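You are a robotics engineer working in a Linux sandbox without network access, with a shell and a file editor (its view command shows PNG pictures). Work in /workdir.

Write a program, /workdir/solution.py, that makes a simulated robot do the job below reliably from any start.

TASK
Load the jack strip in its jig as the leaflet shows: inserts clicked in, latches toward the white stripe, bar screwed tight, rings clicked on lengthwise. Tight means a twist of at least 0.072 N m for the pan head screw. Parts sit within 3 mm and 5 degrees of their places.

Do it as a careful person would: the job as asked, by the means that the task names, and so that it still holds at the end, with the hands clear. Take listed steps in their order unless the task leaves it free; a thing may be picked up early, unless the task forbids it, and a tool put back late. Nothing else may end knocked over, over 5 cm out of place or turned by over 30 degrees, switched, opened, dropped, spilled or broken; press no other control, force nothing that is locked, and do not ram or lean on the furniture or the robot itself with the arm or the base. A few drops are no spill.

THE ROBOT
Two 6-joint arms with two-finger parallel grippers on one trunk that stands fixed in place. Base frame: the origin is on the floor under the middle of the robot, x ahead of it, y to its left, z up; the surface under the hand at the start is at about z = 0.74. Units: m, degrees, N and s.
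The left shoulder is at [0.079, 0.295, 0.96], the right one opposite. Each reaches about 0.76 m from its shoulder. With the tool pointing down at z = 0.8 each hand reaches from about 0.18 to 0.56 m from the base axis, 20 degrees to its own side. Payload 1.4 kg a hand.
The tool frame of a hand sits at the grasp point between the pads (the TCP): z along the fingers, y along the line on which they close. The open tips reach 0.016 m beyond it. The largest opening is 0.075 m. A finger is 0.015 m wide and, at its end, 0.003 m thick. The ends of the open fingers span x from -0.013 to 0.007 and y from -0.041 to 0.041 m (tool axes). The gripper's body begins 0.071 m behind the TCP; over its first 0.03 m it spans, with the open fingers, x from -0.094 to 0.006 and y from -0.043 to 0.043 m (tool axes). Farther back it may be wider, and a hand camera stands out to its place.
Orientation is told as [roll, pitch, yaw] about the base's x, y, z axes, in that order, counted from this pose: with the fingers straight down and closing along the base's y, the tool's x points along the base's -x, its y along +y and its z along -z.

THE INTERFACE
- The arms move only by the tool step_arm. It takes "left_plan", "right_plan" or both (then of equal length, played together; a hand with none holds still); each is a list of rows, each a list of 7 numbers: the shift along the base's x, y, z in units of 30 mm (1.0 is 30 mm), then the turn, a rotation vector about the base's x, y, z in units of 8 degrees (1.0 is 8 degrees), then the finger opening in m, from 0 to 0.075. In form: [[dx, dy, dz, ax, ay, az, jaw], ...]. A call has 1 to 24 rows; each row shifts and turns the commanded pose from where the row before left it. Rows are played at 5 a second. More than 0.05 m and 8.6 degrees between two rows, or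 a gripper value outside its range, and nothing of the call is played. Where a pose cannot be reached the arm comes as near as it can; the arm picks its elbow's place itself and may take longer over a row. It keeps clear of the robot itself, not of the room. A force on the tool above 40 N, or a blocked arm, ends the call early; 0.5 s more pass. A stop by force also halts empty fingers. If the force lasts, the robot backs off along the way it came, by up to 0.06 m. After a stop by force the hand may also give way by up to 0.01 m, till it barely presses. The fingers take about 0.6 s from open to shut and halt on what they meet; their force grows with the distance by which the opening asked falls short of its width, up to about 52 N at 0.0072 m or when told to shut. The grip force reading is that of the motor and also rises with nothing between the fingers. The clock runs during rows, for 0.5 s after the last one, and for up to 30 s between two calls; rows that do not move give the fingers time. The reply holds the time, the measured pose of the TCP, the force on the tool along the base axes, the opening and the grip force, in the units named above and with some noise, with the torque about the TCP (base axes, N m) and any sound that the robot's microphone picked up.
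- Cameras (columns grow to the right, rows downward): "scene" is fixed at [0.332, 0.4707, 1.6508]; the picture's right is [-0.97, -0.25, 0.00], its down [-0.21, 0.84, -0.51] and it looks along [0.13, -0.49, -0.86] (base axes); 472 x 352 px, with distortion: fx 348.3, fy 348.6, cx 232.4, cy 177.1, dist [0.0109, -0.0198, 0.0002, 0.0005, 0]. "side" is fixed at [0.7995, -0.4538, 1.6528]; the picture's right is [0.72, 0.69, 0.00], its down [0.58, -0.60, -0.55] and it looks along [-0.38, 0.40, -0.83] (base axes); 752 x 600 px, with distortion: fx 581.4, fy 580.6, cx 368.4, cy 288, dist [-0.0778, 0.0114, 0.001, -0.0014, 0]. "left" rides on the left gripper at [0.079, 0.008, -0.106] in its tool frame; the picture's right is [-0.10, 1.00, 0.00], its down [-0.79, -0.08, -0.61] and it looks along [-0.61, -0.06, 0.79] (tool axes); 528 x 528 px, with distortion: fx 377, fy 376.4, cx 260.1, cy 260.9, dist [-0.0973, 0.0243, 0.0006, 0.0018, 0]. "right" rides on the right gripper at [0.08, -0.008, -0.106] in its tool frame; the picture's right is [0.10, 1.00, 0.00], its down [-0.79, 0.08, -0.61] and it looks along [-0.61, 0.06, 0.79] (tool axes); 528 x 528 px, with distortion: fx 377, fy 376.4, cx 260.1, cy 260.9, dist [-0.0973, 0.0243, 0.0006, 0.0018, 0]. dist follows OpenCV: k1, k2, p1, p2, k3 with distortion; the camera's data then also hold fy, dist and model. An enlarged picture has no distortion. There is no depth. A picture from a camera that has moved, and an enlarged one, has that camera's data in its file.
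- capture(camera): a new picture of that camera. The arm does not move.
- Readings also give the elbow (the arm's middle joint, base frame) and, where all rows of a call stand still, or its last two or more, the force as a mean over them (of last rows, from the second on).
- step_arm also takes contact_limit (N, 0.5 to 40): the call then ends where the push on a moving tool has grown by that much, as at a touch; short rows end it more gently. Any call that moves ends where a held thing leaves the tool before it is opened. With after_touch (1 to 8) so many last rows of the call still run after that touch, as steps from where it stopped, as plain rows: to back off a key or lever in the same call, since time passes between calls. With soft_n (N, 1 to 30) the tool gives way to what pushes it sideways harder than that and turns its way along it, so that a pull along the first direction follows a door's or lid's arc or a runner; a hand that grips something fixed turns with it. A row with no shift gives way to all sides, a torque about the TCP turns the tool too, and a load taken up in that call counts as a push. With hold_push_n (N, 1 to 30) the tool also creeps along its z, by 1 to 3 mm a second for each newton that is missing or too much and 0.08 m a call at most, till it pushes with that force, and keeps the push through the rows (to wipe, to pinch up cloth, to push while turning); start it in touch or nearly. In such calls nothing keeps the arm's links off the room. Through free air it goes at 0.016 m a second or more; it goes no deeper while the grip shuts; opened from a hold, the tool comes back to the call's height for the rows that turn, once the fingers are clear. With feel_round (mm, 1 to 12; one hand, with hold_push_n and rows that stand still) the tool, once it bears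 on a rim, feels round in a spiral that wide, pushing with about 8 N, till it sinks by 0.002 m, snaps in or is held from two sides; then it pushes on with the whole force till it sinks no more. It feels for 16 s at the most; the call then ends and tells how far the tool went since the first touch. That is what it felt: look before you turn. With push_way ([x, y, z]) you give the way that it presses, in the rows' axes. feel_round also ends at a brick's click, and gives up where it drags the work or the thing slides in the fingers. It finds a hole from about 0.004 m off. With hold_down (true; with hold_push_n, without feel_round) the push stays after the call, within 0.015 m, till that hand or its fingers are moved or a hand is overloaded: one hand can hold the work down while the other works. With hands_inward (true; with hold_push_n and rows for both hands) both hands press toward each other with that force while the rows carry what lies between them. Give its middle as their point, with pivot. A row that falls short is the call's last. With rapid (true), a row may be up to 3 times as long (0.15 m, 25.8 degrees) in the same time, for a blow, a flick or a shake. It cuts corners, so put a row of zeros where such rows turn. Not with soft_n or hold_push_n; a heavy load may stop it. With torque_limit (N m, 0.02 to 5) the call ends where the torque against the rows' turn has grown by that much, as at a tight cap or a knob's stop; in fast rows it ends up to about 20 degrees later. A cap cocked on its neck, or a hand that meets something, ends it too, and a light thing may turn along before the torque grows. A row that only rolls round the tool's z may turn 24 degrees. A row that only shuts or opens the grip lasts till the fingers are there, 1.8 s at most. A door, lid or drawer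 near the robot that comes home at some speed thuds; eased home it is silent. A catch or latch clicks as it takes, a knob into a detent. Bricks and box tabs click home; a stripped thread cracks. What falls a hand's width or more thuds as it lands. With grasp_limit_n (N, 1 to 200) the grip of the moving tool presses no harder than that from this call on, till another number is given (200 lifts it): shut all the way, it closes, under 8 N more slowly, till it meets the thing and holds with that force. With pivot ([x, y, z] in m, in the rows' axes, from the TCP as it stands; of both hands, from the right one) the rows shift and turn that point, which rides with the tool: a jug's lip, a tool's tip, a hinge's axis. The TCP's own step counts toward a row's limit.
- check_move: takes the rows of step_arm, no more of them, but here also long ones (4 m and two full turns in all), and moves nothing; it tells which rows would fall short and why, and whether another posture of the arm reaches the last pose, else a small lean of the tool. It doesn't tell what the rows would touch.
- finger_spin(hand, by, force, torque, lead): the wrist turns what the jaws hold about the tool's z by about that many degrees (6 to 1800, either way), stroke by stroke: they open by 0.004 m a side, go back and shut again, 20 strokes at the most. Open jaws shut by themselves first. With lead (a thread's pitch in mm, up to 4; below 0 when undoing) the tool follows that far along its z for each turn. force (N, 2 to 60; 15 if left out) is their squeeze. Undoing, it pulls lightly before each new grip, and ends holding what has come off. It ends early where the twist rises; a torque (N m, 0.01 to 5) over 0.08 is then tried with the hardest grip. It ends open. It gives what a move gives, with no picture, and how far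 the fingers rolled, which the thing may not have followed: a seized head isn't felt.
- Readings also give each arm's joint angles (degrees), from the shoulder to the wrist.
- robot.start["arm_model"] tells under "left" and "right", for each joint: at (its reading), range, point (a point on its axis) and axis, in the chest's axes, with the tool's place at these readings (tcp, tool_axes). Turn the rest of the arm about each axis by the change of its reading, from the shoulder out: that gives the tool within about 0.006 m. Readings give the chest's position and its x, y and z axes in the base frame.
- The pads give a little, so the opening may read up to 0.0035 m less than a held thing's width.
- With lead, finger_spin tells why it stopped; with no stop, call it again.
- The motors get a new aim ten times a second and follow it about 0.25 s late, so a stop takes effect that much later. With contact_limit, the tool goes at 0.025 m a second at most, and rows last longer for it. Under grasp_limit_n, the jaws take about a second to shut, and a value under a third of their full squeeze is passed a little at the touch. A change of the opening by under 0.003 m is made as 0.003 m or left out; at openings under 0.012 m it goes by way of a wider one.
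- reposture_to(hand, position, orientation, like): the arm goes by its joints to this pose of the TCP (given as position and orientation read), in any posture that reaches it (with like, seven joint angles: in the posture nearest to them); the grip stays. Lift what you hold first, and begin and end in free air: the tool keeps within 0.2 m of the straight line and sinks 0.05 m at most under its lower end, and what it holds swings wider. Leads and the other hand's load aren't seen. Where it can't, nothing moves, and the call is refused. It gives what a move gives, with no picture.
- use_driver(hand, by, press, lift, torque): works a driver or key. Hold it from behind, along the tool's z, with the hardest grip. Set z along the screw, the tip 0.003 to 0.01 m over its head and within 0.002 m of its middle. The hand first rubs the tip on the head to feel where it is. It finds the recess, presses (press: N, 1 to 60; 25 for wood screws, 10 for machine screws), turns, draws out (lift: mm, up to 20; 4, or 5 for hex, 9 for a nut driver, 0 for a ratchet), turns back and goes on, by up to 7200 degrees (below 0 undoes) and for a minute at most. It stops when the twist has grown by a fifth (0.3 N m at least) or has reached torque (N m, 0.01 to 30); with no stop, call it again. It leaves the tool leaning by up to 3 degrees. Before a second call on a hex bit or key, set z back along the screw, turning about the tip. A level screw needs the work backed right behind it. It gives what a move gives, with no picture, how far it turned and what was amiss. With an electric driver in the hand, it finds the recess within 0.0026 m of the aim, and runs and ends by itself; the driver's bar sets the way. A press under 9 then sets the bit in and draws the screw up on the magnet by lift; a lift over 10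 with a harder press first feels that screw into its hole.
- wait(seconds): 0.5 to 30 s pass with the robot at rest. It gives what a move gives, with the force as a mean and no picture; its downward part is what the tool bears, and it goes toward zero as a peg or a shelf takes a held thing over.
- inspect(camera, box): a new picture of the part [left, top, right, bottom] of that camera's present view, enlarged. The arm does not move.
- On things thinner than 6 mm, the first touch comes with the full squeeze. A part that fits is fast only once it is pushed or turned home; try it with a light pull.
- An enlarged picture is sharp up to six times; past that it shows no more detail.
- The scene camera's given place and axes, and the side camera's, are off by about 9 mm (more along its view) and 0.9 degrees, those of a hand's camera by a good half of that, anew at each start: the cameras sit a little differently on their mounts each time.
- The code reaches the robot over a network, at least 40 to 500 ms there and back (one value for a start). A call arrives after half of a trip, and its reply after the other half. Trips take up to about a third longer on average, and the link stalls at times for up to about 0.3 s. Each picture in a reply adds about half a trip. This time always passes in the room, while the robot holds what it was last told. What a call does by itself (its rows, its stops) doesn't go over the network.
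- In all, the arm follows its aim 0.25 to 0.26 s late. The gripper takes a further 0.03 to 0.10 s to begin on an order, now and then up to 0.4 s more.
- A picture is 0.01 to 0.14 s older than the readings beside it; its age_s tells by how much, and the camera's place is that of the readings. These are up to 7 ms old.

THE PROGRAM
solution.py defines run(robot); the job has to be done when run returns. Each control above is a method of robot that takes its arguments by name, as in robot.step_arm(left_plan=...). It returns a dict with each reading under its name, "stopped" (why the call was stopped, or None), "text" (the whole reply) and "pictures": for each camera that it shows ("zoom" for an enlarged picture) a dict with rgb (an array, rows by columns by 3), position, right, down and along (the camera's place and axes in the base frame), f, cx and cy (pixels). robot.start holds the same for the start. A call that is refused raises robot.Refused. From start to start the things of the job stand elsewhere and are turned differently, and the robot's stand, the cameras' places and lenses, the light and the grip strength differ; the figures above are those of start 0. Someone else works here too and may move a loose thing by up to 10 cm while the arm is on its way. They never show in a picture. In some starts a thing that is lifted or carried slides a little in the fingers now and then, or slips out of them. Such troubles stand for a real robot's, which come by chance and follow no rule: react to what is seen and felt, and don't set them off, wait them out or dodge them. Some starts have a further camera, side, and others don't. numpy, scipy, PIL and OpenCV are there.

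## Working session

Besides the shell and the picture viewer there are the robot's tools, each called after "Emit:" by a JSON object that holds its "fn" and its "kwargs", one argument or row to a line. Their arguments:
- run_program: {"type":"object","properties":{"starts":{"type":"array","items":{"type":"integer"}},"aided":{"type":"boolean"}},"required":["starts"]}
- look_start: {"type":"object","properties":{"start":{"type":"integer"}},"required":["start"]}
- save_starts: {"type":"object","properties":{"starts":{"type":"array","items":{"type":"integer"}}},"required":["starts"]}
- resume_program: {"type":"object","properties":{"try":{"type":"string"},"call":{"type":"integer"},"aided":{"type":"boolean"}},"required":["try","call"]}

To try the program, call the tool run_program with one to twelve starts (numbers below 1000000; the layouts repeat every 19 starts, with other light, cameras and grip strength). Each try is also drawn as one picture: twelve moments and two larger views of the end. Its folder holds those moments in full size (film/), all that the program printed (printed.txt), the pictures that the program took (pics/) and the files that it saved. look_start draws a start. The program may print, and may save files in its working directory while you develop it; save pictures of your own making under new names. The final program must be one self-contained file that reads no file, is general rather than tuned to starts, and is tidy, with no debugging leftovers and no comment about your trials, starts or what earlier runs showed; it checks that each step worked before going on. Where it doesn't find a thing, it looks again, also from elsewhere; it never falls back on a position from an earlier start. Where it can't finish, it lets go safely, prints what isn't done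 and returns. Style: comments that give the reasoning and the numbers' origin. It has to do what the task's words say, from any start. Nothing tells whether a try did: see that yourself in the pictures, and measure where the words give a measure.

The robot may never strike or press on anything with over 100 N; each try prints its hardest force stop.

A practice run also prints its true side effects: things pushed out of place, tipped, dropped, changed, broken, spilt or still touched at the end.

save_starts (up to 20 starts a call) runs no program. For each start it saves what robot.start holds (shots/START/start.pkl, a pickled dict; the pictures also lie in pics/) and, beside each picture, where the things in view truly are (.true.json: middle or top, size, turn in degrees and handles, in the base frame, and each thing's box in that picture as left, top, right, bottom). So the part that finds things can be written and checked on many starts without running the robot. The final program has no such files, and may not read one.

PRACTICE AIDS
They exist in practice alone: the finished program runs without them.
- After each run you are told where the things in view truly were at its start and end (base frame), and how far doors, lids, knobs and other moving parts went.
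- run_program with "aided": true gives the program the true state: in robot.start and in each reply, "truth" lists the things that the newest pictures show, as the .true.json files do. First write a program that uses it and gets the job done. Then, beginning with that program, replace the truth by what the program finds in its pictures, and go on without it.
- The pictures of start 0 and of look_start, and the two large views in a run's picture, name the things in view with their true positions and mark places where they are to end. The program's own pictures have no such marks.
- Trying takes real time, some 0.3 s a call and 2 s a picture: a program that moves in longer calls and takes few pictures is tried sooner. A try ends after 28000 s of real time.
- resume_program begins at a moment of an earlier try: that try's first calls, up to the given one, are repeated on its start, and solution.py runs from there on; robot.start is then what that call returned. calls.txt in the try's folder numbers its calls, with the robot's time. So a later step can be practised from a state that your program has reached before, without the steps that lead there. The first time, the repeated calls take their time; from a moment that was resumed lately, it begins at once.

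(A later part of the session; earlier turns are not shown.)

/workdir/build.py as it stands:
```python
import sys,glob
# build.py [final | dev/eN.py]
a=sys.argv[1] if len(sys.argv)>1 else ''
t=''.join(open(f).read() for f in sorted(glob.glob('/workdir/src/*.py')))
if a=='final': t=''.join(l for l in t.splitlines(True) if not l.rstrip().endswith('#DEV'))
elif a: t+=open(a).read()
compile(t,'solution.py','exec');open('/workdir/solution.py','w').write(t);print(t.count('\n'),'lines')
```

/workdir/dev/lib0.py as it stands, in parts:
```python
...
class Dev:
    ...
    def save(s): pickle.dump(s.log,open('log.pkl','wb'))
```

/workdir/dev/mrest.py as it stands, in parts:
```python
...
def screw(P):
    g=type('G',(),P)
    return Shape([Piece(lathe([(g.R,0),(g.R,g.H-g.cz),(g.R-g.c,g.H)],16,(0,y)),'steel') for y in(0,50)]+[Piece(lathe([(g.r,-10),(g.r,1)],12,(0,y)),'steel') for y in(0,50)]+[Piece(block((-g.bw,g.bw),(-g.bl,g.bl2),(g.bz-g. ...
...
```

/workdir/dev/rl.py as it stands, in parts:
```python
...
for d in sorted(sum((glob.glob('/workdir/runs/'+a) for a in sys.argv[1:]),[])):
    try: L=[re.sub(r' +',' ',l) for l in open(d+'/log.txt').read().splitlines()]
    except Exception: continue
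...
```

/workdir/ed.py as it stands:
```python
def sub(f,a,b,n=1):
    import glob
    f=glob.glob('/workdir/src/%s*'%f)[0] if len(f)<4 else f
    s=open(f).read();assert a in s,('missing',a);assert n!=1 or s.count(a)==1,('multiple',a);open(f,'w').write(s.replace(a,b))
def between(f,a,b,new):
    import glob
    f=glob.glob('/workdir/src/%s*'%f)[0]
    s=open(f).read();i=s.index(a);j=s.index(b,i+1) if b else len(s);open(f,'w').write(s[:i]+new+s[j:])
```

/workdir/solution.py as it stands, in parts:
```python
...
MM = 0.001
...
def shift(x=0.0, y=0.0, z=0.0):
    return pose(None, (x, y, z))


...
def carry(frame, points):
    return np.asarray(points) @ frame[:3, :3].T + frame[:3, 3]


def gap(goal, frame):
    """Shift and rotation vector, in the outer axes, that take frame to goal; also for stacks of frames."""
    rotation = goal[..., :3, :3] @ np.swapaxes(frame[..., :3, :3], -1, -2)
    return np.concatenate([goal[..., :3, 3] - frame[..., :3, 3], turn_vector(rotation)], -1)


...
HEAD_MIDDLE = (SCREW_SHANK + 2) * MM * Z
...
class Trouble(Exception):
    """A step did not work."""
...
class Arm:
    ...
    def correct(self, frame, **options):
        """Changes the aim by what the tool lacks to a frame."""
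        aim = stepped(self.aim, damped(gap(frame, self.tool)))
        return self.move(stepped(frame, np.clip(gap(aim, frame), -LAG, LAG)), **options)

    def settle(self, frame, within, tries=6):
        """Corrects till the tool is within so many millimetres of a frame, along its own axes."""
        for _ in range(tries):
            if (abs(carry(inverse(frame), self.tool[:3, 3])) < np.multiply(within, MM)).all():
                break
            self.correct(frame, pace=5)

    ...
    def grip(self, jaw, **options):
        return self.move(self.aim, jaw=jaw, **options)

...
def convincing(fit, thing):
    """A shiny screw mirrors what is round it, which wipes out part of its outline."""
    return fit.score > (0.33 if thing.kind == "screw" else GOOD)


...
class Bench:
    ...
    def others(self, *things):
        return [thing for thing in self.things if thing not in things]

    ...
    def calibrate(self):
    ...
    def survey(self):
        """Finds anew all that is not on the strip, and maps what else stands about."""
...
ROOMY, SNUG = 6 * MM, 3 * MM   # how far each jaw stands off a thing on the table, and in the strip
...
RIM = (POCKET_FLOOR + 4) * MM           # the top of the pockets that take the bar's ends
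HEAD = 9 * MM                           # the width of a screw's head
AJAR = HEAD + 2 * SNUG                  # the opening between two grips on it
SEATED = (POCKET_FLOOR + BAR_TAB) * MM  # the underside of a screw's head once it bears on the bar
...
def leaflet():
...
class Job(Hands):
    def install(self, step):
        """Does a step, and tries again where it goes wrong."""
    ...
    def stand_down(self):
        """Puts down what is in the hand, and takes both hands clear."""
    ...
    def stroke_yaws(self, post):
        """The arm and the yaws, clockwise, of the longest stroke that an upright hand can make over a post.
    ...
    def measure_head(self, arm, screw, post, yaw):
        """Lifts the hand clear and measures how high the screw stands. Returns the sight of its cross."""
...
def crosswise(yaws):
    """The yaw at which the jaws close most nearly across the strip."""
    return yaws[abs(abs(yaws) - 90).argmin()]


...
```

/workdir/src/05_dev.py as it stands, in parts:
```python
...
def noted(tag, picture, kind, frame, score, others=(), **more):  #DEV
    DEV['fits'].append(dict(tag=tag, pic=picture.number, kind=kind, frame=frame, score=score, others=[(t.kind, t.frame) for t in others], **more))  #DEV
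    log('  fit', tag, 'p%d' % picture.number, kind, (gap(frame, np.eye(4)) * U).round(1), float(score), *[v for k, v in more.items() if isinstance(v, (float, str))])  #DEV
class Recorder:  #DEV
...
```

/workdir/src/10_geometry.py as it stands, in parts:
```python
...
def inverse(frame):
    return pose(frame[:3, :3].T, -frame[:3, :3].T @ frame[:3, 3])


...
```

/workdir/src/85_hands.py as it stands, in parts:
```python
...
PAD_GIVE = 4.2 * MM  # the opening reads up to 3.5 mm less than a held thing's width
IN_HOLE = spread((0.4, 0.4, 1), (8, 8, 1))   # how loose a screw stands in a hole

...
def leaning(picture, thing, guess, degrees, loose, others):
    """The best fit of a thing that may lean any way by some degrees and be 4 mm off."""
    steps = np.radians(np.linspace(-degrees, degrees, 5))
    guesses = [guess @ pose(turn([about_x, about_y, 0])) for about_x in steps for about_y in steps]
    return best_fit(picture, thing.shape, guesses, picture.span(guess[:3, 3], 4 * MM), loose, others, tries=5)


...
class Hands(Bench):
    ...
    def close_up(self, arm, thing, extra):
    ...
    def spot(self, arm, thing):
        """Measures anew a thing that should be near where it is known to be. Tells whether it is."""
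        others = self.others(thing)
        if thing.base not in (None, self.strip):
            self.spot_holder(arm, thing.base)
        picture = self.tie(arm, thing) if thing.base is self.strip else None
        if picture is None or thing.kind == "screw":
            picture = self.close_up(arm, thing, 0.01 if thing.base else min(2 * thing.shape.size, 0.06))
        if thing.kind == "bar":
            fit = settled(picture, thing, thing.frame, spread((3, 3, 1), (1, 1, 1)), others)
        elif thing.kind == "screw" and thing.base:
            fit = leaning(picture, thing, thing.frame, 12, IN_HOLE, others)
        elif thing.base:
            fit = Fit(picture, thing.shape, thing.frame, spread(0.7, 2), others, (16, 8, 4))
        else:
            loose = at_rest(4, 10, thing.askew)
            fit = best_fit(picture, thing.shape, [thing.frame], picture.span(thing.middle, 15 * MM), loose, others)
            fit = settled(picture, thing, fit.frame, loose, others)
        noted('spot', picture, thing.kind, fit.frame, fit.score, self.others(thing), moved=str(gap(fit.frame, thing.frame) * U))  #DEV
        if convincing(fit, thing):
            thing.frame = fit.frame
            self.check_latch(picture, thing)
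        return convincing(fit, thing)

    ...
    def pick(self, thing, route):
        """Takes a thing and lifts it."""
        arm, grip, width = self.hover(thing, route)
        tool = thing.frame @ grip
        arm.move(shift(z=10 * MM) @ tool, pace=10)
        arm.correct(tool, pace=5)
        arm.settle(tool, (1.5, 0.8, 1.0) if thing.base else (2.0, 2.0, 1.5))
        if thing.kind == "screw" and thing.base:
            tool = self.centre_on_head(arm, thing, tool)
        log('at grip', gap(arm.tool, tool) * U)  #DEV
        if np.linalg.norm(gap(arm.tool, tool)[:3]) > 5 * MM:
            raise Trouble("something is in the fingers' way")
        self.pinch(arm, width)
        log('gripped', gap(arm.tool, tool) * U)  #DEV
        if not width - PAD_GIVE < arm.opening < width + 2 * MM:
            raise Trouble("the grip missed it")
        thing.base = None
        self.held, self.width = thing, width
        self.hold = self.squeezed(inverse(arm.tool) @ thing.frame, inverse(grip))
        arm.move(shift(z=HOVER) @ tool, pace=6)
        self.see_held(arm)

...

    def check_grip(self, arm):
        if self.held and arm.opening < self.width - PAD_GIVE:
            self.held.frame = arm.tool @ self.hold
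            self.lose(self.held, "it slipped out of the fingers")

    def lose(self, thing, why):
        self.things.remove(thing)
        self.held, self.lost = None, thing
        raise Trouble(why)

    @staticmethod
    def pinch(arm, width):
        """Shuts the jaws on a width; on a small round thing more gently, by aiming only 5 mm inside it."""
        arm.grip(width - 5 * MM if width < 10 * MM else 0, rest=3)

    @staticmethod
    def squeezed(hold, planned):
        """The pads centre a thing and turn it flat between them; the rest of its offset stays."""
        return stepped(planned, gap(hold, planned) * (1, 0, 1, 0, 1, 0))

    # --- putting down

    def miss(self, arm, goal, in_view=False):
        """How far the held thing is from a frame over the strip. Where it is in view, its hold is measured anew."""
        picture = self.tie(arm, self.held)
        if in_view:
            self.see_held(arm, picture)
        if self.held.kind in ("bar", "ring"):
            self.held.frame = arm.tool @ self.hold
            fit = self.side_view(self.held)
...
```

```bash
cd /workdir/runs && for d in 030_start*; do echo "== $d: $(wc -l < $d/calls.txt) calls"; cut -c1-150 $d/printed.txt | head -20; done; echo; grep -H TROUBLE 028_start*/log.txt | sed 's/\/log.txt//' | awk '{$2="";print}' | cut -c1-120 | head -60
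```

```text
== 030_start71: 1316 calls
the green insert in port 10: it is no longer where it was seen
All done.
== 030_start72: 1614 calls
the white insert in port 8: it landed on something
the white insert in port 8: it is no longer where it was seen
the left screw: it missed its hole
All done.
== 030_start73: 1621 calls
All done.
== 030_start74: 1391 calls
All done.
== 030_start75: 1647 calls
the white insert in port 3: it is not where it was let go
the white insert in port 3: it is no longer where it was seen
the left screw: it has to be taken in another grip
All done.
== 030_start76: 1315 calls
the blue insert in port 1: it is no longer where it was seen
the left screw: it toppled
the left screw: the grip missed it
the left screw: it fell out of its hole
the left screw: it landed on something
the left screw: it is no longer where it was seen
the left screw: it toppled
the left screw: it fell out of its hole
the left screw: it missed its hole
the left screw: it missed its hole
the left screw: it missed its hole
gave up on the left screw
Not done: the left screw, the right screw, the left ring, the right ring, the last check that the strip lies in its jig
== 030_start77: 1623 calls
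All done.
== 030_start78: 1521 calls
the white insert in port 3: it missed its hole
All done.
== 030_start79: 1458 calls
the blue insert in port 1: it missed its hole
All done.
== 030_start80: 1556 calls
the bar: no hand can get a grip on it
All done.
== 030_start81: 1510 calls
the white insert in port 3: no hand can get a grip on it
the white insert in port 3: no hand can get a grip on it
All done.
== 030_start82: 1538 calls
All done.

028_start59:  c465 TROUBLE it is no longer where it was seen
028_start59:  c477 TROUBLE no hand can get a grip on it
028_start59:3099.8  TROUBLE it does not get tight
028_start59:4304.5  TROUBLE it does not get tight
028_start59:5464.4  TROUBLE it does not get tight
028_start59:7357.7  TROUBLE it does not get tight
028_start59:7504.1  TROUBLE it fell out of its hole
028_start59:7530.9  TROUBLE no hand can get a grip on it
028_start59:7730.7  TROUBLE no hand can get a grip on it
028_start59:7853.0  TROUBLE no hand can get a grip on it
028_start59:8093.8  TROUBLE no hand can get a grip on it
028_start59:8255.2  TROUBLE it is no longer where it was seen
028_start60:  c320 TROUBLE it is no longer where it was seen
028_start63:2421.2  TROUBLE there is no way to set it down
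028_start63:2431.0  TROUBLE there is no way to set it down
028_start63:2441.7  TROUBLE there is no way to set it down
028_start63:2452.5  TROUBLE there is no way to set it down
028_start63:2463.2  TROUBLE there is no way to set it down
028_start63:2474.1  TROUBLE there is no way to set it down
028_start63:2485.4  TROUBLE there is no way to set it down
028_start63:2496.6  TROUBLE there is no way to set it down
028_start63:2507.8  TROUBLE there is no way to set it down
028_start63:2519.1  TROUBLE there is no way to set it down
028_start64:  c211 TROUBLE it is no longer where it was seen
028_start65:1204.8  TROUBLE it fell out of its hole
028_start65:1494.9  TROUBLE it missed its hole
028_start65:1555.9  TROUBLE it missed its hole
028_start65:2295.6  TROUBLE it is no longer where it was seen
028_start65:2599.3  TROUBLE no hand can get a grip on it
028_start65:2759.2  TROUBLE no hand can get a grip on it
028_start65:3053.6  TROUBLE no hand can get a grip on it
028_start65:3393.7  TROUBLE no hand can get a grip on it
028_start65:3525.9  TROUBLE no hand can get a grip on it
028_start66:1889.0  TROUBLE something is in the fingers' way
028_start67:  c81 TROUBLE it is no longer where it was seen
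028_start68:  c341 TROUBLE it is no longer where it was seen
```

```bash
cd /workdir/dev && cat rp.py; cat w.py | head -70; cat ../src/05_dev.py | cut -c1-220; cat ../ed.py
```

```text
from w import *
# a Job whose arms are calibrated as in a recorded run, with the strip loaded up to some step
class Replay:
    Refused=RuntimeError
    def __init__(s,R): s.R=R;s.start=R.D['start'];s.i=0
    def __getattr__(s,name):
        def call(**k):
            n,_,r=s.R.D['calls'][s.i];s.i+=1;assert n==name,(n,name,s.i)
            if n=='inspect': r=dict(r,pictures=dict(zoom=dict(r['pictures']['zoom'],rgb=s.R.rgb(s.i))))
            return r
        return call
def job(name,upto):
    R=Run(name);J=Job(Replay(R));cache='/tmp/cal_%s.pkl'%name
    if os.path.exists(cache):
        for a,e in zip(J.arms,pickle.load(open(cache,'rb'))): a._assume(e)
    else: J.calibrate();pickle.dump([a.errors for a in J.arms],open(cache,'wb'))
    for s in leaflet()[:upto]:
        t=Thing(s.kind,s.seat);t.base=J.strip;J.things.append(t)
    for kind in HOLDERS:
        f=[f for f in R.fits if f['tag']=='holder' and f['kind']==kind]
        if f:
            h=Thing(kind,f[0]['frame']);J.things.append(h)
            for y in (-25,25):
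                t=Thing(HOLDERS[kind][0],h.frame@shift(0,y*MM,-HOLDERS[kind][1]*MM));t.base=h;J.things.append(t)
    return R,J
def tilt(tool): return Rotation.from_matrix(tool[:3,:3]@FINGERS_DOWN).as_euler('xyz',degrees=True).round()[1:]
if __name__=='__main__':
  for name,k in (('028_start59',12),('028_start61',12),('028_start63',13),('028_start66',13)):
    R,J=job(name,k);s=leaflet()[k];T=[t for t in J.things if t.kind==s.kind and t.base is not J.strip];T.sort(key=lambda t:t.frame[1,3])
    if k==12: J.things.remove(T.pop())
    t=T[-1];g=J.ground(t);G=GRIPS[s.kind];arm=J.arms[k==13]
    c,tools=G.costs(arm,g,[s.seat],SNUG);c2,t2=G.costs(arm,g,[t.frame],ROOMY);tot=2*c[0]+c2[0]+G.dislikes;print(name,s.name)
    for i in np.argsort(tot)[:6]: print('  tot %.1f seat %.1f take %.1f dis %d'%(tot[i],c[0,i],c2[0,i],G.dislikes[i]),tilt(tools[0,i]),[np.degrees(arm.postures([shift(z=z)@tools[0,i]])[0][0]).round() for z in (0,HOVER)])
  print(np.degrees(arm.chain.limits))
import os;os.environ["OMP_NUM_THREADS"]="1";os.environ["OPENBLAS_NUM_THREADS"]="1"
import sys,glob
for f in sorted(glob.glob('/workdir/src/*.py')): exec(compile(open(f).read(),f,'exec'))
def start(s): return pickle.load(open(f'/workdir/shots/{s}/start.pkl','rb'))
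def grid(ims,cols=2,out='/workdir/pics/m.png'):
    ims=list(ims)
    while len(ims)%cols: ims.append(np.zeros_like(ims[0]))
    cv2.imwrite(out,np.vstack([np.hstack(ims[i:i+cols]) for i in range(0,len(ims),cols)]))
def overlay(pic,things,k=1,others=(),spacing=3,text='',gamma=.8):
    im=cv2.resize((255*(pic.rgb[:,:,::-1]/255)**gamma).astype(np.uint8),None,fx=k,fy=k,interpolation=cv2.INTER_CUBIC if k>1 else cv2.INTER_AREA)
    for i,(s,T) in enumerate(things):
        o=Outline(pic,s,T,[t for j,t in enumerate(things) if j!=i]+list(others),spacing=spacing/k)
        for p,b in zip(o.pixels,o.border):
            q=np.round((p+.5)*k-.5).astype(int); im[q[1],q[0]]=(255,0,255) if b else (255,255,0)
    im=np.ascontiguousarray(im[::-1,::-1]);cv2.putText(im,text,(3,14),0,.5,(0,255,255),1);return im
class Run:
    def __init__(s,name):
        s.dir=glob.glob(f'/workdir/runs/{name}')[0];s.D=pickle.load(open(s.dir+'/dev.pkl','rb'));s.fits=s.D['fits']
        s.files=sorted(glob.glob(s.dir+'/pics/*_zoom.png'),key=lambda f:int(os.path.basename(f).split('_')[0]))
        s.zooms=[i+1 for i,c in enumerate(s.D['calls']) if c[0]=='inspect']
    def rgb(s,call): return cv2.imread(s.files[s.zooms.index(call)])[:,:,::-1].copy()
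    def pic(s,n,blind=True):
        p=s.D['pics'][n];q=Picture(dict(p['data'],rgb=s.rgb(p['call'])),p['camera'],[(make_hand(p['opening']),p['tool'])] if blind else []);q.number=n;q.tool=p['tool'];q.opening=p['opening'];return q
    def draw(s,f,k=.7): return overlay(s.pic(f['pic'],f['kind']!='fingers'),[(SHAPES[f['kind']],f['frame'])],k,[(SHAPES[a],b) for a,b in f['others']],text='%s p%d %s %.2f'%(f['tag'],f['pic'],f['kind'],f['score']))
import pickle, time  #DEV
np.set_printoptions(suppress=True, linewidth=250, precision=2)  #DEV
U = np.array([1e3, 1e3, 1e3, 57.3, 57.3, 57.3])  #DEV
DEV = dict(lines=[], pics=[], fits=[], calls=[], clock=0.0, echo=False, n=0)  #DEV
def log(*a):  #DEV
    line = '%6.1f c%d ' % (DEV['clock'], len(DEV['calls'])) + ' '.join('%.2f' % x if isinstance(x, float) else str(x) for x in a)  #DEV
    DEV['lines'].append(line)  #DEV
    if DEV['echo']: print(line)  #DEV
def trace(arm, rows, options):  #DEV
    r = arm.reply  #DEV
    extra = [l for l in r['text'].split('\n') if not l.startswith(('left_', 'right_', 'chest', 'clock', 'left joints', 'right joints'))]  #DEV
    log('  mv', arm.side[0], rows, (arm.tool[:3, 3] * 1e3).round(1), 'lag', (gap(arm.reading, arm.command) * U).round(1), 'F', arm.force, 'T', r[arm.side + '_ft_torque'], 'jaw', arm.opening * 1e3, r[arm.side + '_grasp_fo
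def numbered(arm, data, picture):  #DEV
    picture.number = len(DEV['pics'])  #DEV
    DEV['pics'].append(dict(call=len(DEV['calls']), side=arm.side, data={k: v for k, v in data.items() if k != 'rgb'}, camera=picture.camera, tool=arm.tool, opening=arm.opening))  #DEV
    return picture  #DEV
def noted(tag, picture, kind, frame, score, others=(), **more):  #DEV
    DEV['fits'].append(dict(tag=tag, pic=picture.number, kind=kind, frame=frame, score=score, others=[(t.kind, t.frame) for t in others], **more))  #DEV
    log('  fit', tag, 'p%d' % picture.number, kind, (gap(frame, np.eye(4)) * U).round(1), float(score), *[v for k, v in more.items() if isinstance(v, (float, str))])  #DEV
class Recorder:  #DEV
    def __init__(s, robot): s.robot, s.start, s.Refused = robot, robot.start, robot.Refused  #DEV
    def __getattr__(s, name):  #DEV
        def call(**k):  #DEV
            r = getattr(s.robot, name)(**k)  #DEV
            DEV['clock'] = r.get('clock') or DEV['clock']  #DEV
            DEV['calls'].append((name, k, dict(r, pictures={c: {a: b for a, b in p.items() if a != 'rgb'} for c, p in r.get('pictures', {}).items()})))  #DEV
            for t in r.get('truth') or []:  #DEV
                now = (t.get('centre'), t.get('yaw'), t.get('tilt'))  #DEV
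                if (t['name'], str(now)) not in DEV.setdefault('told', set()): DEV['told'].add((t['name'], str(now))); log('  TRUE', t['name'], *now)  #DEV
            return r  #DEV
        return call  #DEV
    def save(s):  #DEV
        open('log.txt', 'w').write('\n'.join(DEV['lines']) + '\n')  #DEV
        pickle.dump(dict(DEV, start=s.start), open('dev.pkl', 'wb'))  #DEV
def sub(f,a,b,n=1):
    import glob
    f=glob.glob('/workdir/src/%s*'%f)[0] if len(f)<4 else f
    s=open(f).read();assert a in s,('missing',a);assert n!=1 or s.count(a)==1,('multiple',a);open(f,'w').write(s.replace(a,b))
def between(f,a,b,new):
    import glob
    f=glob.glob('/workdir/src/%s*'%f)[0]
    s=open(f).read();i=s.index(a);j=s.index(b,i+1) if b else len(s);open(f,'w').write(s[:i]+new+s[j:])
```

```bash
cd /workdir && cat src/70_bench.py
```

```text
# ---------------------------------------------------------------------------
# The bench: getting about, calibrating and finding things
# ---------------------------------------------------------------------------

FAINT, GOOD, CLEAR = 0.35, 0.42, 0.55    # right fits score 0.5 to 0.8, wrong ones mostly under 0.35


def convincing(fit, thing):
    """A shiny screw mirrors what is round it, which wipes out part of its outline."""
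    return fit.score > (0.33 if thing.kind == "screw" else GOOD)


def at_rest(mm, degrees, askew=False):
    """How loose a thing at rest is: it may be shifted and turned, but lying flat it has a known tilt."""
    return spread(mm, 10) if askew else spread(mm, (0.6, 0.6, degrees))


def resting(kind):
    """The frames in which a thing can rest with its middle over the origin, the usual one first."""
    turns = [np.eye(4), spin(X, 90), spin(X, -90), spin(Y, 90), spin(Y, -90), spin(X, 180)]
    turns = {"bar": [np.eye(4), spin(Y, 90), spin(Y, 180)], "ring": turns[1::2],
             "screw": [spin(X, 79), spin(X, 180)]}.get(kind, turns)   # a screw lies on its head's rim and its tip
    frames = []
    for frame in turns[:1 if kind in HOLDERS else None]:
        corners = carry(frame, SHAPES[kind].points)
        middle = (corners.min(0) + corners.max(0)) / 2
        frames.append(shift(-middle[0], -middle[1], TABLE - corners[:, 2].min()) @ frame)
    return frames


def dropped(ground, shape, turns, eye, point):
    """For each turn, the frame of a shape as low on the line from an eye through a point as the ground allows."""
    line = eye + np.outer((TABLE + np.arange(0, 0.1, MM) - eye[2]) / (point - eye)[2], point - eye)
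    moves, cloud, frames = np.array([shift(*place) for place in line]), shape.cloud(4 * MM), []
    for frame in turns:
        along = moves @ pose(frame[:3, :3]) @ shift(*-shape.middle)
        frames.append(along[(ground.room(along, cloud, [0])[0] > -MM / 2).argmax()])
    return frames


def eased(first, second, degrees):
    """Postures from one to another, on average so many degrees apart, that start and end slowly."""
    count = int(np.degrees(abs(second - first).max()) / degrees) + 2
    return first + np.outer(1 - np.cos(np.linspace(0, np.pi, count + 1)[1:]), second - first) / 2


def side_on(arm, point):
    """The tool's frame in which the camera sees a point from the arm's side, with the fingers 0.25 m from it."""
    sight = carry(arm.mount, 0.4 * unit(np.array([0, -0.12, 1])))
    return shift(*point) @ facing(-50 * arm.outward, -25) @ shift(*-sight)


class Bench:
    def __init__(self, robot):
        self.arms = [Arm(robot, side) for side in ("left", "right")]
        self.mishaps = (Trouble, robot.Refused)
        self.strip = Thing("strip", np.eye(4))
        self.things = [self.strip]
        self.clutter = None       # cells of the ground that hold something unknown, or were never seen
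        self.table_colour = {}
        self.swings = itertools.cycle((0, 30, -30))   # each sweep looks from other sides than the last
        self.busy = None          # the arm that is over the bench; the other one waits at its side
        self.watcher = None       # the other arm, while it has come out to look on
        self.held = None          # the thing in the busy hand
        self.lost = None          # a thing that was not where it should be
        self.hold, self.width = None, None   # its frame in the tool's, and its width between the pads

    def others(self, *things):
        return [thing for thing in self.things if thing not in things]

    def ground(self, *without):
        return Ground(self.others(self.held, *without), self.clutter)

    # --- getting about

    def go(self, arm, goal=None, jaw=None):
        """Up, across by the joints (a straight line could leave the arm's reach), and down to a frame.
        With no frame, to the arm's waiting place at its side."""
        arm.anchor()
        if goal is None:
            goal = arm.stand @ shift(0.22, 0.45 * arm.outward, 0.95) @ facing(30 * arm.outward, 0)
        points, ground = hand_cloud(arm, arm.opening, arm.opening if jaw is None else jaw), self.ground()
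        laden = self.held and arm is self.busy
        if laden:
            points = np.vstack([points, carry(self.hold, self.held.shape.cloud(5 * MM))])
        corners = np.array([arm.aim, arm.aim, goal, goal])
        for height in corners[:, 2, 3].min() + np.arange(0, 0.2, 0.01):
            corners[1:3, 2, 3] = np.maximum(corners[1:3, 2, 3], height)
            postures = arm.postures(corners)[0]
            if ground.room(arm.placed(eased(*postures[1:3], 1)), points, [10]).min() > 20 * MM:
                break
        log('travel', arm.side, 'height', height * 1e3)  #DEV
        # The soft arm swings a centimetre off its way when it is fast, so it pauses at corners and comes down slowly.
        way = np.vstack([[*eased(first, second, degrees), second]
                         for first, second, degrees in zip(postures, postures[1:], (2.5, 5, 1))])
        if not arm.play(way, jaw=jaw, pace=30 if laden else 40):
            raise Trouble(f"the {arm.side} arm was stopped on its way")

    def travel(self, arm, goal=None, jaw=None):
        """Makes an arm the busy one, with the other out of its way, and takes it to a frame."""
        if self.watcher:
            self.go(self.watcher)
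            self.watcher = None
        if self.busy not in (None, arm):
            self.go(self.busy)
        self.busy = arm
        self.go(arm, goal, jaw)

    def park(self, arm):
        self.travel(arm)
        self.busy = None

    def watch(self, point):
        """Brings the idle hand's camera to bear on a point. Returns that arm."""
        if not self.watcher:
            self.watcher = self.arms[self.busy is self.arms[0]]
            self.go(self.watcher, side_on(self.watcher, point), WIDE_OPEN)
        return self.watcher

    def vantage(self, arm, point, distance, yaw=None):
        """Goes where the camera sees a point from above, in the half of its view that the fingers leave free."""
        choices = list(itertools.product(range(-120, 121, 15), range(-40, 11, 10)))
        sight = carry(arm.mount, distance * unit(np.array([0, -0.33, 1])))
        frames = [shift(*point) @ pose(arm.stand[:3, :3]) @ facing(*choice) @ shift(*-sight) for choice in choices]
        slack = arm.postures(frames)[1]
        yaws, tilts = np.transpose(choices)
        costs = abs(tilts) + (0.1 * abs(yaws) if yaw is None else abs(yaws - yaw)) + 1000 * (slack < 6)
        if costs.min() > 1000:
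            return False
        self.travel(arm, frames[costs.argmin()])
        return True

    # --- calibrating

    def calibrate(self):
        for arm in self.arms:
            self.park(arm)
        for arm in self.arms:
            self.find_fingers(arm)
            self.find_strip(arm)
            # Turning the hand far both ways tells the wrist's errors from the camera's.
            for yaw, along, distance in ((-90, 0.02, 0.22), (-40, 0.0, 0.3), (30, 0.09, 0.22), (100, 0.06, 0.24)):
                point = along * arm.outward * Y
                if self.vantage(arm, point, distance, yaw * arm.outward):
                    self.sight_strip(arm, arm.look(point, 0.24), [np.eye(4)])
            if len(arm.sightings) < 3:
                raise Trouble(f"the {arm.side} camera can't make out the strip")

    def find_fingers(self, arm):
        """The fingers show how the camera sits on the hand. They stand out best against bare table."""
        for x, y in ((0.3, 0.5), (0.3, 0.1), (0.45, 0.55)):
            self.travel(arm, arm.stand @ shift(x, y * arm.outward, 0.88) @ facing(0, 10), jaw=WIDE_OPEN)
            picture, tool = arm.look(arm.tool[:3, 3], 0.16, past_fingers=False), arm.tool
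            guesses = [shift(*depth * MM * unit(tool[:3, 3] - picture.eye)) @ tool for depth in (-12, -6, 0, 6, 12)]
            fit = best_fit(picture, SHAPES["fingers"], guesses, 60, spread(6, 0.4))
            noted('fingers', picture, 'fingers', fit.frame, fit.score)  #DEV
            if fit.score > GOOD:
                return arm.learn_fingers(picture, fit)
        raise Trouble(f"the {arm.side} camera can't make out its fingers")

    def find_strip(self, arm):
        """The jig is the one big wooden thing on the bench."""
        for x, y in ((0.5, 0.0), (0.38, 0.0), (0.6, 0.0), (0.5, 0.2), (0.5, -0.1)):
            if not self.vantage(arm, carry(arm.stand, (x, y * arm.outward, TABLE_IN_BASE)), 0.38, 0):
                continue
            picture = arm.look()
            self.table_colour[arm] = np.median(picture.rgb[~silhouette(picture, picture.blinds, 10)], axis=0)
            wood = paint_masks(picture, self.table_colour[arm])["wood"]
            for middle, length, _, bearing in blobs(picture, wood, -15 * MM):
                guesses = [shift(*middle[:2]) @ spin(Z, bearing + side) for side in (90, -90)]
                if length > 200 and self.sight_strip(arm, arm.look(middle, 0.32), guesses):
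                    return
        raise Trouble("the strip is nowhere to be seen")

    def sight_strip(self, arm, picture, guesses):
        shape, loose = self.strip.shape, spread(20, 5)
        fit = best_fit(picture, shape, guesses, 40, loose)
        # A fit that is off by one port or by half a turn still looks fair, so those rivals get their chance.
        rivals = [fit.frame @ spin(Z, yaw) @ shift(y=ports * PITCH * MM)
                  for yaw in ((0,) if arm.sightings else (0, 180)) for ports in (-1, 0, 1)]
        fit = max((Fit(picture, shape, rival, loose, reaches=(12, 6, 3)) for rival in rivals),
                  key=lambda fit: fit.score)
        noted('sight', picture, 'strip', fit.frame, fit.score)  #DEV
        if fit.score > 0.5:
            arm.learn_strip(picture, fit)
        return fit.score > 0.5

    # --- finding things

    def missing(self, kind):
        if kind in HOLDERS:
            return self.missing(HOLDERS[kind][0]) and all(thing.kind != kind for thing in self.things)
        return sum(thing.kind == kind for thing in self.things) < COUNTS[kind]

    def sweep(self):
        """Takes each camera over its half of the bench, from the front and from the sides. Yields the arm."""
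        stations = [(x, 0.24, 0) for x in (0.32, 0.47, 0.62)] + [(0.47, 0.06, 90), (0.5, 0.4, 90), (0.5, 0.24, -90)]
        swing = next(self.swings)
        for arm in sorted(self.arms, key=lambda arm: arm is not self.busy):
            for x, y, yaw in stations:
                point = carry(arm.stand, (x, y * arm.outward, TABLE_IN_BASE))
                if self.vantage(arm, point, 0.36, (yaw + swing) * arm.outward):
                    yield arm

    def circle(self, point):
        """Takes the nearer camera round a point. Yields the arm."""
        arm = self.arms[int(point[1] < 0)]
        for yaw in (0, 105, -75):
            if self.vantage(arm, point * (1, 1, 0), 0.28, yaw * arm.outward):
                yield arm

    def survey(self):
        """Finds anew all that is not on the strip, and maps what else stands about."""
        self.things = [thing for thing in self.things if self.strip in (thing, thing.base)]
        views = []
        for arm in self.sweep():
            picture = arm.look()
            log('scan p%d' % picture.number)  #DEV
            for kind in ("blue", "red", "green", "yellow", *HOLDERS, "bar", "white"):   # the plainest colours first
                for patch in self.patches(arm, picture, kind, PAINTS):
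                    if self.missing(kind):
                        self.identify(arm, arm.look(patch[0], SHAPES[kind].size + 0.07), kind, patch, False)
            views.append((picture, paint_masks(picture, self.table_colour[arm])["table"]))
        self.map_clutter(views)

    def search(self, kind, stations):
        """Yields what looks like a thing that has strayed. It may lie any way round, and on top of other things."""
        shape = SHAPES[kind]
        alike = (shape.paint, "unknown", *ALIKE.get(shape.paint, ()))
        for arm in stations:
            for middle, _, _ in self.patches(arm, arm.look(), kind, alike)[:4]:
                self.vantage(arm, middle, 0.18 + shape.size / 2, yaw_of(arm.tool))
                picture = arm.look(middle, shape.size + 0.09)
                for patch in self.patches(arm, picture, kind, alike)[:2]:
                    thing = self.identify(arm, picture, kind, patch, True)
                    if thing:
                        yield thing

    def patches(self, arm, picture, kind, paints):
        """The blobs of a kind's colour that these paints on known things don't account for, the likeliest first."""
        shape, found = SHAPES[kind], []
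        margin = int(picture.span(picture.places(picture.size / 2, TABLE), 2 * MM)) + 2
        known = silhouette(picture, self.things + picture.blinds, margin, paints)
        fresh = paint_masks(picture, self.table_colour[arm])[shape.paint] & ~known
        # A small thing may be seen end-on or across its diagonal; of a long one, an end may be hidden.
        shortest, longest = np.multiply((0.4, 1.9) if shape.size < 0.05 else (0.5, 1.2), shape.size / MM)
        for middle, length, width, bearing in blobs(picture, fresh, TABLE + 10 * MM):
            ahead = carry(inverse(arm.stand), middle)[0]
            if shortest < length < longest and np.linalg.norm(middle - picture.eye) < 0.47 and 0.2 < ahead < 0.76:
                found.append((-width, (middle, length, bearing)))
        return [patch for _, patch in sorted(found, key=lambda pair: pair[0])]

    def identify(self, arm, picture, kind, patch, fallen):
        """Tries a kind's shape on a patch: in its usual pose, then in the others, and if fallen, in any at all."""
        (middle, length, bearing), shape = patch, SHAPES[kind]
        rests, ground = resting(kind), Ground(self.things if fallen else [])
        yaws, middles = range(0, 360, 15), [middle]
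        if shape.size > 0.05:   # a long patch tells the bearing, but may be cut short at either end
            spare = (shape.pieces[0].radius if kind in HOLDERS else shape.size / 2) - length / 2 * MM
            yaws, middles = [bearing + 90], [middle + carry(spin(Z, bearing), side * spare * X) for side in (-1, 0, 1)]
        families = [[spin(Z, yaw) @ rest for rest in some for yaw in yaws] for some in (rests[:1], rests[1:]) if some]
        if fallen and shape.size < 0.05:
            families.append([pose(matrix) for matrix in Rotation.random(900, random_state=0).as_matrix()])
        choices = []
        for rank, turns in enumerate(families):
            guesses = [guess for point in middles for guess in dropped(ground, shape, turns, picture.eye, point)]
            loose = at_rest(5, 15, rank == 2)
            fit = best_fit(picture, shape, guesses, picture.span(middle, 12 * MM), loose, self.things, 3 + 3 * rank)
            choices.append((fit.score - 0.05 * rank, rank, fit))   # the more poses are tried, the luckier the best
            # Steel stands out so little that the bar never fits clearly.
            if fit.score > (GOOD if kind == "bar" else CLEAR) or (fit.score < GOOD and not fallen):
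                break
        _, rank, fit = max(choices, key=lambda choice: choice[0])
        thing = self.adopt(arm, picture, kind, fit, GOOD + 0.03 * rank)
        if thing:
            thing.askew = rank == 2
        if thing and kind in HOLDERS:
            self.read_holder(arm, picture, thing)
        return thing

    def read_holder(self, arm, picture, holder):
        """A holder has two holes, 50 mm apart. The two kinds look alike but for what stands in them."""
        kind, depth = HOLDERS[holder.kind]
        for guess in (holder.frame @ shift(0, y * MM, -depth * MM) for y in (-25, 25)):
            fit = best_fit(picture, SHAPES[kind], [guess, guess @ spin(Z, 90)], picture.span(guess[:3, 3], 4 * MM),
                           at_rest(1, 10), self.things)
            thing = self.missing(kind) and self.adopt(arm, picture, kind, fit, GOOD)
            if thing:
                thing.base = holder
        if self.things[-1] is holder:
            self.things.pop()

    def adopt(self, arm, picture, kind, fit, least):
        """Adds a thing to those known if it fits the picture well enough in shape and in colour."""
        thing = Thing(kind, fit.frame)
        pixels = np.argwhere(silhouette(picture, [thing], 0))[::7]
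        rays = picture.rays(pixels[:, ::-1])
        own, rest = (cast_all(things, picture.eye, rays)[0] for things in ([thing], self.things + picture.blinds))
        painted = paint_masks(picture, self.table_colour[arm])[thing.shape.paint][tuple(pixels[own < rest].T)].sum()
        noted('adopt', picture, kind, fit.frame, fit.score, self.things, share=painted / (len(pixels) + 1))  #DEV
        twice = any(np.linalg.norm(other.middle - thing.middle) < 0.45 * thing.shape.size
                    for other in self.things if other.kind == kind)
        if fit.score > least and painted > 0.3 * len(pixels) and not twice:
            self.things.append(thing)
            self.check_latch(picture, thing)
            return thing

    def check_latch(self, picture, thing):
        """An insert's two ends differ only by the latch and two cut corners: weigh those edges."""
        if thing.kind not in INSERT_TOPS:
            return
        totals = []
        for frame in (thing.frame, thing.frame @ spin(Z, 180)):
            outline = Outline(picture, thing.shape, frame, self.others(thing), spacing=3)
            offsets, evidence = outline.profiles(picture, 4)
            support = (evidence * np.exp(-0.5 * (offsets / 1.5) ** 2)).max(1)
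            totals.append((support - np.where(outline.border, 0.25, 0.08)).sum() / len(support) * 100)
        thing.sure += totals[0] - totals[1]
        noted('latch', picture, thing.kind, thing.frame, totals[0] - totals[1], self.others(thing))  #DEV
        if thing.sure < 0:
            thing.frame, thing.sure = thing.frame @ spin(Z, 180), -thing.sure

    def map_clutter(self, views):
        """A spot is free if, from anywhere, the table or a known thing shows behind a point 12 mm above it."""
        cells = np.moveaxis(np.indices(Ground.CELLS), 0, -1)[::2, ::2] * MM + Ground.CORNER
        points = np.dstack([cells, np.full(cells.shape[:2], TABLE + 12 * MM)])
        free = np.zeros(cells.shape[:2], bool)
        for picture, table in views:
            clear = (table | silhouette(picture, self.things, 5)) & ~silhouette(picture, picture.blinds, 5)
            pixels = picture.pixels(points)
            inside = picture.holds(pixels)
            free[inside] |= clear[tuple(pixels[inside].round().astype(int).T[::-1])]
        clutter = cv2.morphologyEx((~free).astype(np.uint8), cv2.MORPH_OPEN, np.ones((3, 3)))
        self.clutter = np.kron(clutter, np.ones((2, 2))) > 0
        cv2.imwrite('ground.png', ((self.ground().heights[::-1, ::-1] - TABLE) * 4000 + 30).clip(0, 255).astype(np.uint8))  #DEV
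```

```bash
cd /workdir/dev && cat > hd.py <<'E'
from w import *
out=[]
for d in sorted(glob.glob('/workdir/runs/031_*')+glob.glob('/workdir/runs/028_*')):
    D=pickle.load(open(d+'/dev.pkl','rb'))
    s=[]
    for f in D['fits']:
        if f['tag']=='head':
            T=D['pics'][f['pic']]['tool']; h=inverse(T)@f['frame']
            s.append('%.1f(%.2f)'%(np.degrees(np.arcsin(h[1,2])),f['score'])); out.append(np.degrees(np.arcsin(h[1,2])))
    print(d[-11:],*s)
print(np.median(np.abs(out)),np.percentile(np.abs(out),90))
E
python3 hd.py; grep -n "def lean" -A4 ../src/*.py; grep -n "pinch\|centre_on_head" ../src/*.py
```

```text
028_start59 -0.1(0.53) 0.2(0.51) -0.1(0.52) -0.1(0.59) 0.1(0.59) -0.3(0.57)
028_start60 -0.2(0.54) 0.3(0.57) -0.1(0.56) 0.2(0.57) -0.0(0.55) 0.1(0.54)
028_start61 0.0(0.60) 0.1(0.60) 0.1(0.59) 0.3(0.51) 0.3(0.52) 0.3(0.51)
028_start62 0.3(0.55) -0.1(0.56) 0.4(0.55) -0.2(0.54) 0.2(0.53)
028_start63 -0.2(0.56) -0.3(0.53) 0.1(0.52)
028_start64 -0.0(0.60) -0.1(0.60) -0.0(0.59) -0.1(0.52) -0.2(0.54) 0.1(0.52)
028_start65 -0.0(0.58) 0.1(0.57) 0.1(0.57) 0.1(0.55) 0.4(0.55) 0.3(0.55)
028_start66 0.2(0.57) 0.4(0.53) 0.5(0.53) 0.6(0.52) -0.3(0.53) -0.3(0.54) -0.3(0.54)
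028_start67 0.6(0.59) 0.6(0.59) 0.6(0.58) -0.3(0.56) -0.1(0.56) -0.1(0.56)
028_start68 -0.1(0.62) 0.3(0.62) -0.1(0.62) -0.1(0.55)
028_start69 0.3(0.54) 0.5(0.54) 0.5(0.55) -0.0(0.56) 0.1(0.56) -0.2(0.54)
028_start70 0.3(0.52) 0.0(0.52) -0.2(0.52) -0.0(0.52) -0.2(0.52)
031_start59 -0.2(0.51) -0.2(0.51) -0.4(0.51) 0.1(0.55)
031_start65 -0.0(0.55) 0.4(0.57) -0.2(0.58) -0.2(0.60)
031_start67 0.5(0.59) 0.3(0.59) 0.2(0.59) -0.1(0.59)
031_start72 0.4(0.57) 0.2(0.57) -0.2(0.57) -0.1(0.56)
031_start75 -0.0(0.64) -0.6(0.61) -0.6(0.61) -0.5(0.59)
031_start76 -0.4(0.56) -0.4(0.56) 0.3(0.55) 0.0(0.63)
0.19871552577311252 0.4687885764371572
../src/10_geometry.py:62:def lean(frame):
../src/10_geometry.py-63-    return angle_between(frame[:3, 2], Z)
../src/10_geometry.py-64-
../src/10_geometry.py-65-
../src/10_geometry.py-66-def heading(frame):
--
../src/85_hands.py:28:def leaning(picture, thing, guess, degrees, loose, others):
../src/85_hands.py-29-    """The best fit of a thing that may lean any way by some degrees and be 4 mm off."""
../src/85_hands.py-30-    steps = np.radians(np.linspace(-degrees, degrees, 5))
../src/85_hands.py-31-    guesses = [guess @ pose(turn([about_x, about_y, 0])) for about_x in steps for about_y in steps]
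../src/85_hands.py-32-    return best_fit(picture, thing.shape, guesses, picture.span(guess[:3, 3], 4 * MM), loose, others, tries=5)
../src/85_hands.py:207:            tool = self.centre_on_head(arm, thing, tool)
../src/85_hands.py:211:        self.pinch(arm, width)
../src/85_hands.py:221:    def centre_on_head(self, arm, screw, tool):
../src/85_hands.py:245:    def pinch(arm, width):
../src/90_job.py:292:        """Turns the open hand back, pinches the head with the pads' ends at a height, turns it clockwise till
```

```bash
cd /workdir && cat > p_.py <<'E'
from ed import *
between('85','        if thing.kind == "screw" and thing.base:\n            tool = self.centre_on_head','        thing.base = None\n','''        if thing.kind == "screw" and thing.base:
            tool = self.pinch_head(arm, thing, tool)
        else:
            self.pinch(arm, tool, width)
''')
between('85','    def centre_on_head','    def check_grip','''    def pinch_head(self, arm, screw, tool):
        """Jaws that shut 1 mm off its middle tip a standing screw by 7 degrees, and the joints' play is more than
        that. It stays so between the pads, and a hand that leans to make up for it meets the pocket's rim early."""
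        toppled = screw.base is self.strip
        for attempt in range(5):
            if attempt:
                arm.grip(HEAD + 2 * ROOMY, rest=2)
                arm.correct(shift(z=5 * MM) @ tool, pace=5)   # the fingers may have dragged on the holder
                arm.settle(tool, (1.5, 0.8, 1.0))
            tool = self.centre_on(arm, screw, tool, HEAD_MIDDLE * toppled)   # over its tip, the jaws push it upright
            self.pinch(arm, tool, HEAD)
            if toppled or abs(self.see_screw(arm, screw)[:3, 2] @ arm.tool[:3, 1]) < np.radians(5 + attempt):
                break
        return tool

    def centre_on(self, arm, screw, tool, point):
        """Brings the middle of the jaws over a point of a screw. Returns the tool's frame there."""
        for _ in range(3):
            tool = tool @ shift(y=carry(inverse(tool) @ self.see_screw(arm, screw), point)[1])
            if abs(carry(inverse(tool), arm.tool[:3, 3])[1]) < 0.4 * MM:
                break
            arm.settle(tool, (1.5, 0.4, 1.0))
        return tool

    def see_screw(self, arm, screw):
        """The frame of a screw that is loose in a hole, as this posture's picture shows it."""
        picture = self.close_up(arm, screw, 0.01)
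        fit = leaning(picture, screw, screw.frame, 14, IN_HOLE, self.others(screw))
        noted('head', picture, 'screw', fit.frame, fit.score, self.others(screw), at=str(carry(inverse(arm.tool) @ fit.frame, HEAD_MIDDLE) * 1e3), lean=str(np.degrees((inverse(arm.tool) @ fit.frame)[:2, 2])))  #DEV
        return fit.frame if convincing(fit, screw) else screw.frame

''')
between('85','    @staticmethod\n    def pinch(arm, width)','    @staticmethod\n    def squeezed','''    @staticmethod
    def pinch(arm, tool, width):
        """Shuts the jaws on a width; on a small round thing more gently, by aiming only 5 mm inside it."""
        log('at grip', gap(arm.tool, tool) * U)  #DEV
        if np.linalg.norm(gap(arm.tool, tool)[:3]) > 5 * MM:
            raise Trouble("something is in the fingers' way")
        arm.grip(width - 5 * MM if width < 10 * MM else 0, rest=3)
        log('gripped', gap(arm.tool, tool) * U)  #DEV
        if not width - PAD_GIVE < arm.opening < width + 2 * MM:
            raise Trouble("the grip missed it")

''')
sub('90','HEAD = 9 * MM                           # the width of a screw\'s head\n','')
sub('85','IN_HOLE = spread','HEAD = 9 * MM        # the width of a screw\'s head\nIN_HOLE = spread')
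E
python3 p_.py && rm p_.py && sed -n '/def pick/,/def check_grip/p' src/85_hands.py
cat > dev/e24.py <<'E'
class J2(Job):
    tries = 0
    spoil = 0
    def pinch_head(self, arm, screw, tool):
        self.spoil = 1 if screw.base is not self.strip else 0
        return super().pinch_head(arm, screw, tool)
    def centre_on(self, arm, screw, tool, point):
        tool = super().centre_on(arm, screw, tool, point)
        if self.spoil:
            self.spoil = 0
            log('SPOIL')
            arm.settle(tool @ shift(y=(1.5 if len(DEV['calls']) % 2 else -1.5) * MM), (1.5, 0.5, 1.0))
        return tool
    def recover(self, step):
        self.tries += 1
        if self.tries > 3:
            raise RuntimeError('enough')
        super().recover(step)
    def tighten(self, screw, post):
        arm, yaws = self.stroke_yaws(post)
        self.measure_head(arm, screw, post, crosswise(yaws))
def run(robot):
    robot = Recorder(robot); job = J2(robot)
    S = leaflet()
    def step(name): return next(s for s in S if s.name.endswith(name))
    try:
        job.calibrate(); job.survey()
        job.install(step('bar'))
        job.install(step('left screw'))
        job.install(step('right screw'))
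    except Exception as trouble:
        print(repr(trouble))
    robot.save(); job.stand_down(); robot.save()
E
python3 build.py dev/e24.py && python3 -m pyflakes solution.py
```

```text
    def pick(self, thing, route):
        """Takes a thing and lifts it."""
        arm, grip, width = self.hover(thing, route)
        tool = thing.frame @ grip
        arm.move(shift(z=10 * MM) @ tool, pace=10)
        arm.correct(tool, pace=5)
        arm.settle(tool, (1.5, 0.8, 1.0) if thing.base else (2.0, 2.0, 1.5))
        if thing.kind == "screw" and thing.base:
            tool = self.pinch_head(arm, thing, tool)
        else:
            self.pinch(arm, tool, width)
        thing.base = None
        self.held, self.width = thing, width
        self.hold = self.squeezed(inverse(arm.tool) @ thing.frame, inverse(grip))
        arm.move(shift(z=HOVER) @ tool, pace=6)
        self.see_held(arm)

    def pinch_head(self, arm, screw, tool):
        """Jaws that shut 1 mm off its middle tip a standing screw by 7 degrees, and the joints' play is more than
        that. It stays so between the pads, and a hand that leans to make up for it meets the pocket's rim early."""
        toppled = screw.base is self.strip
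        for attempt in range(5):
            if attempt:
                arm.grip(HEAD + 2 * ROOMY, rest=2)
                arm.correct(shift(z=5 * MM) @ tool, pace=5)   # the fingers may have dragged on the holder
                arm.settle(tool, (1.5, 0.8, 1.0))
            tool = self.centre_on(arm, screw, tool, HEAD_MIDDLE * toppled)   # over its tip, the jaws push it upright
            self.pinch(arm, tool, HEAD)
            if toppled or abs(self.see_screw(arm, screw)[:3, 2] @ arm.tool[:3, 1]) < np.radians(5 + attempt):
                break
        return tool

    def centre_on(self, arm, screw, tool, point):
        """Brings the middle of the jaws over a point of a screw. Returns the tool's frame there."""
        for _ in range(3):
            tool = tool @ shift(y=carry(inverse(tool) @ self.see_screw(arm, screw), point)[1])
            if abs(carry(inverse(tool), arm.tool[:3, 3])[1]) < 0.4 * MM:
                break
            arm.settle(tool, (1.5, 0.4, 1.0))
        return tool

    def see_screw(self, arm, screw):
        """The frame of a screw that is loose in a hole, as this posture's picture shows it."""
        picture = self.close_up(arm, screw, 0.01)
        fit = leaning(picture, screw, screw.frame, 14, IN_HOLE, self.others(screw))
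        noted('head', picture, 'screw', fit.frame, fit.score, self.others(screw), at=str(carry(inverse(arm.tool) @ fit.frame, HEAD_MIDDLE) * 1e3), lean=str(np.degrees((inverse(arm.tool) @ fit.frame)[:2, 2])))  #DEV
        return fit.frame if convincing(fit, screw) else screw.frame

    def check_grip(self, arm):
2361 lines
python3.13: No module named pyflakes
```

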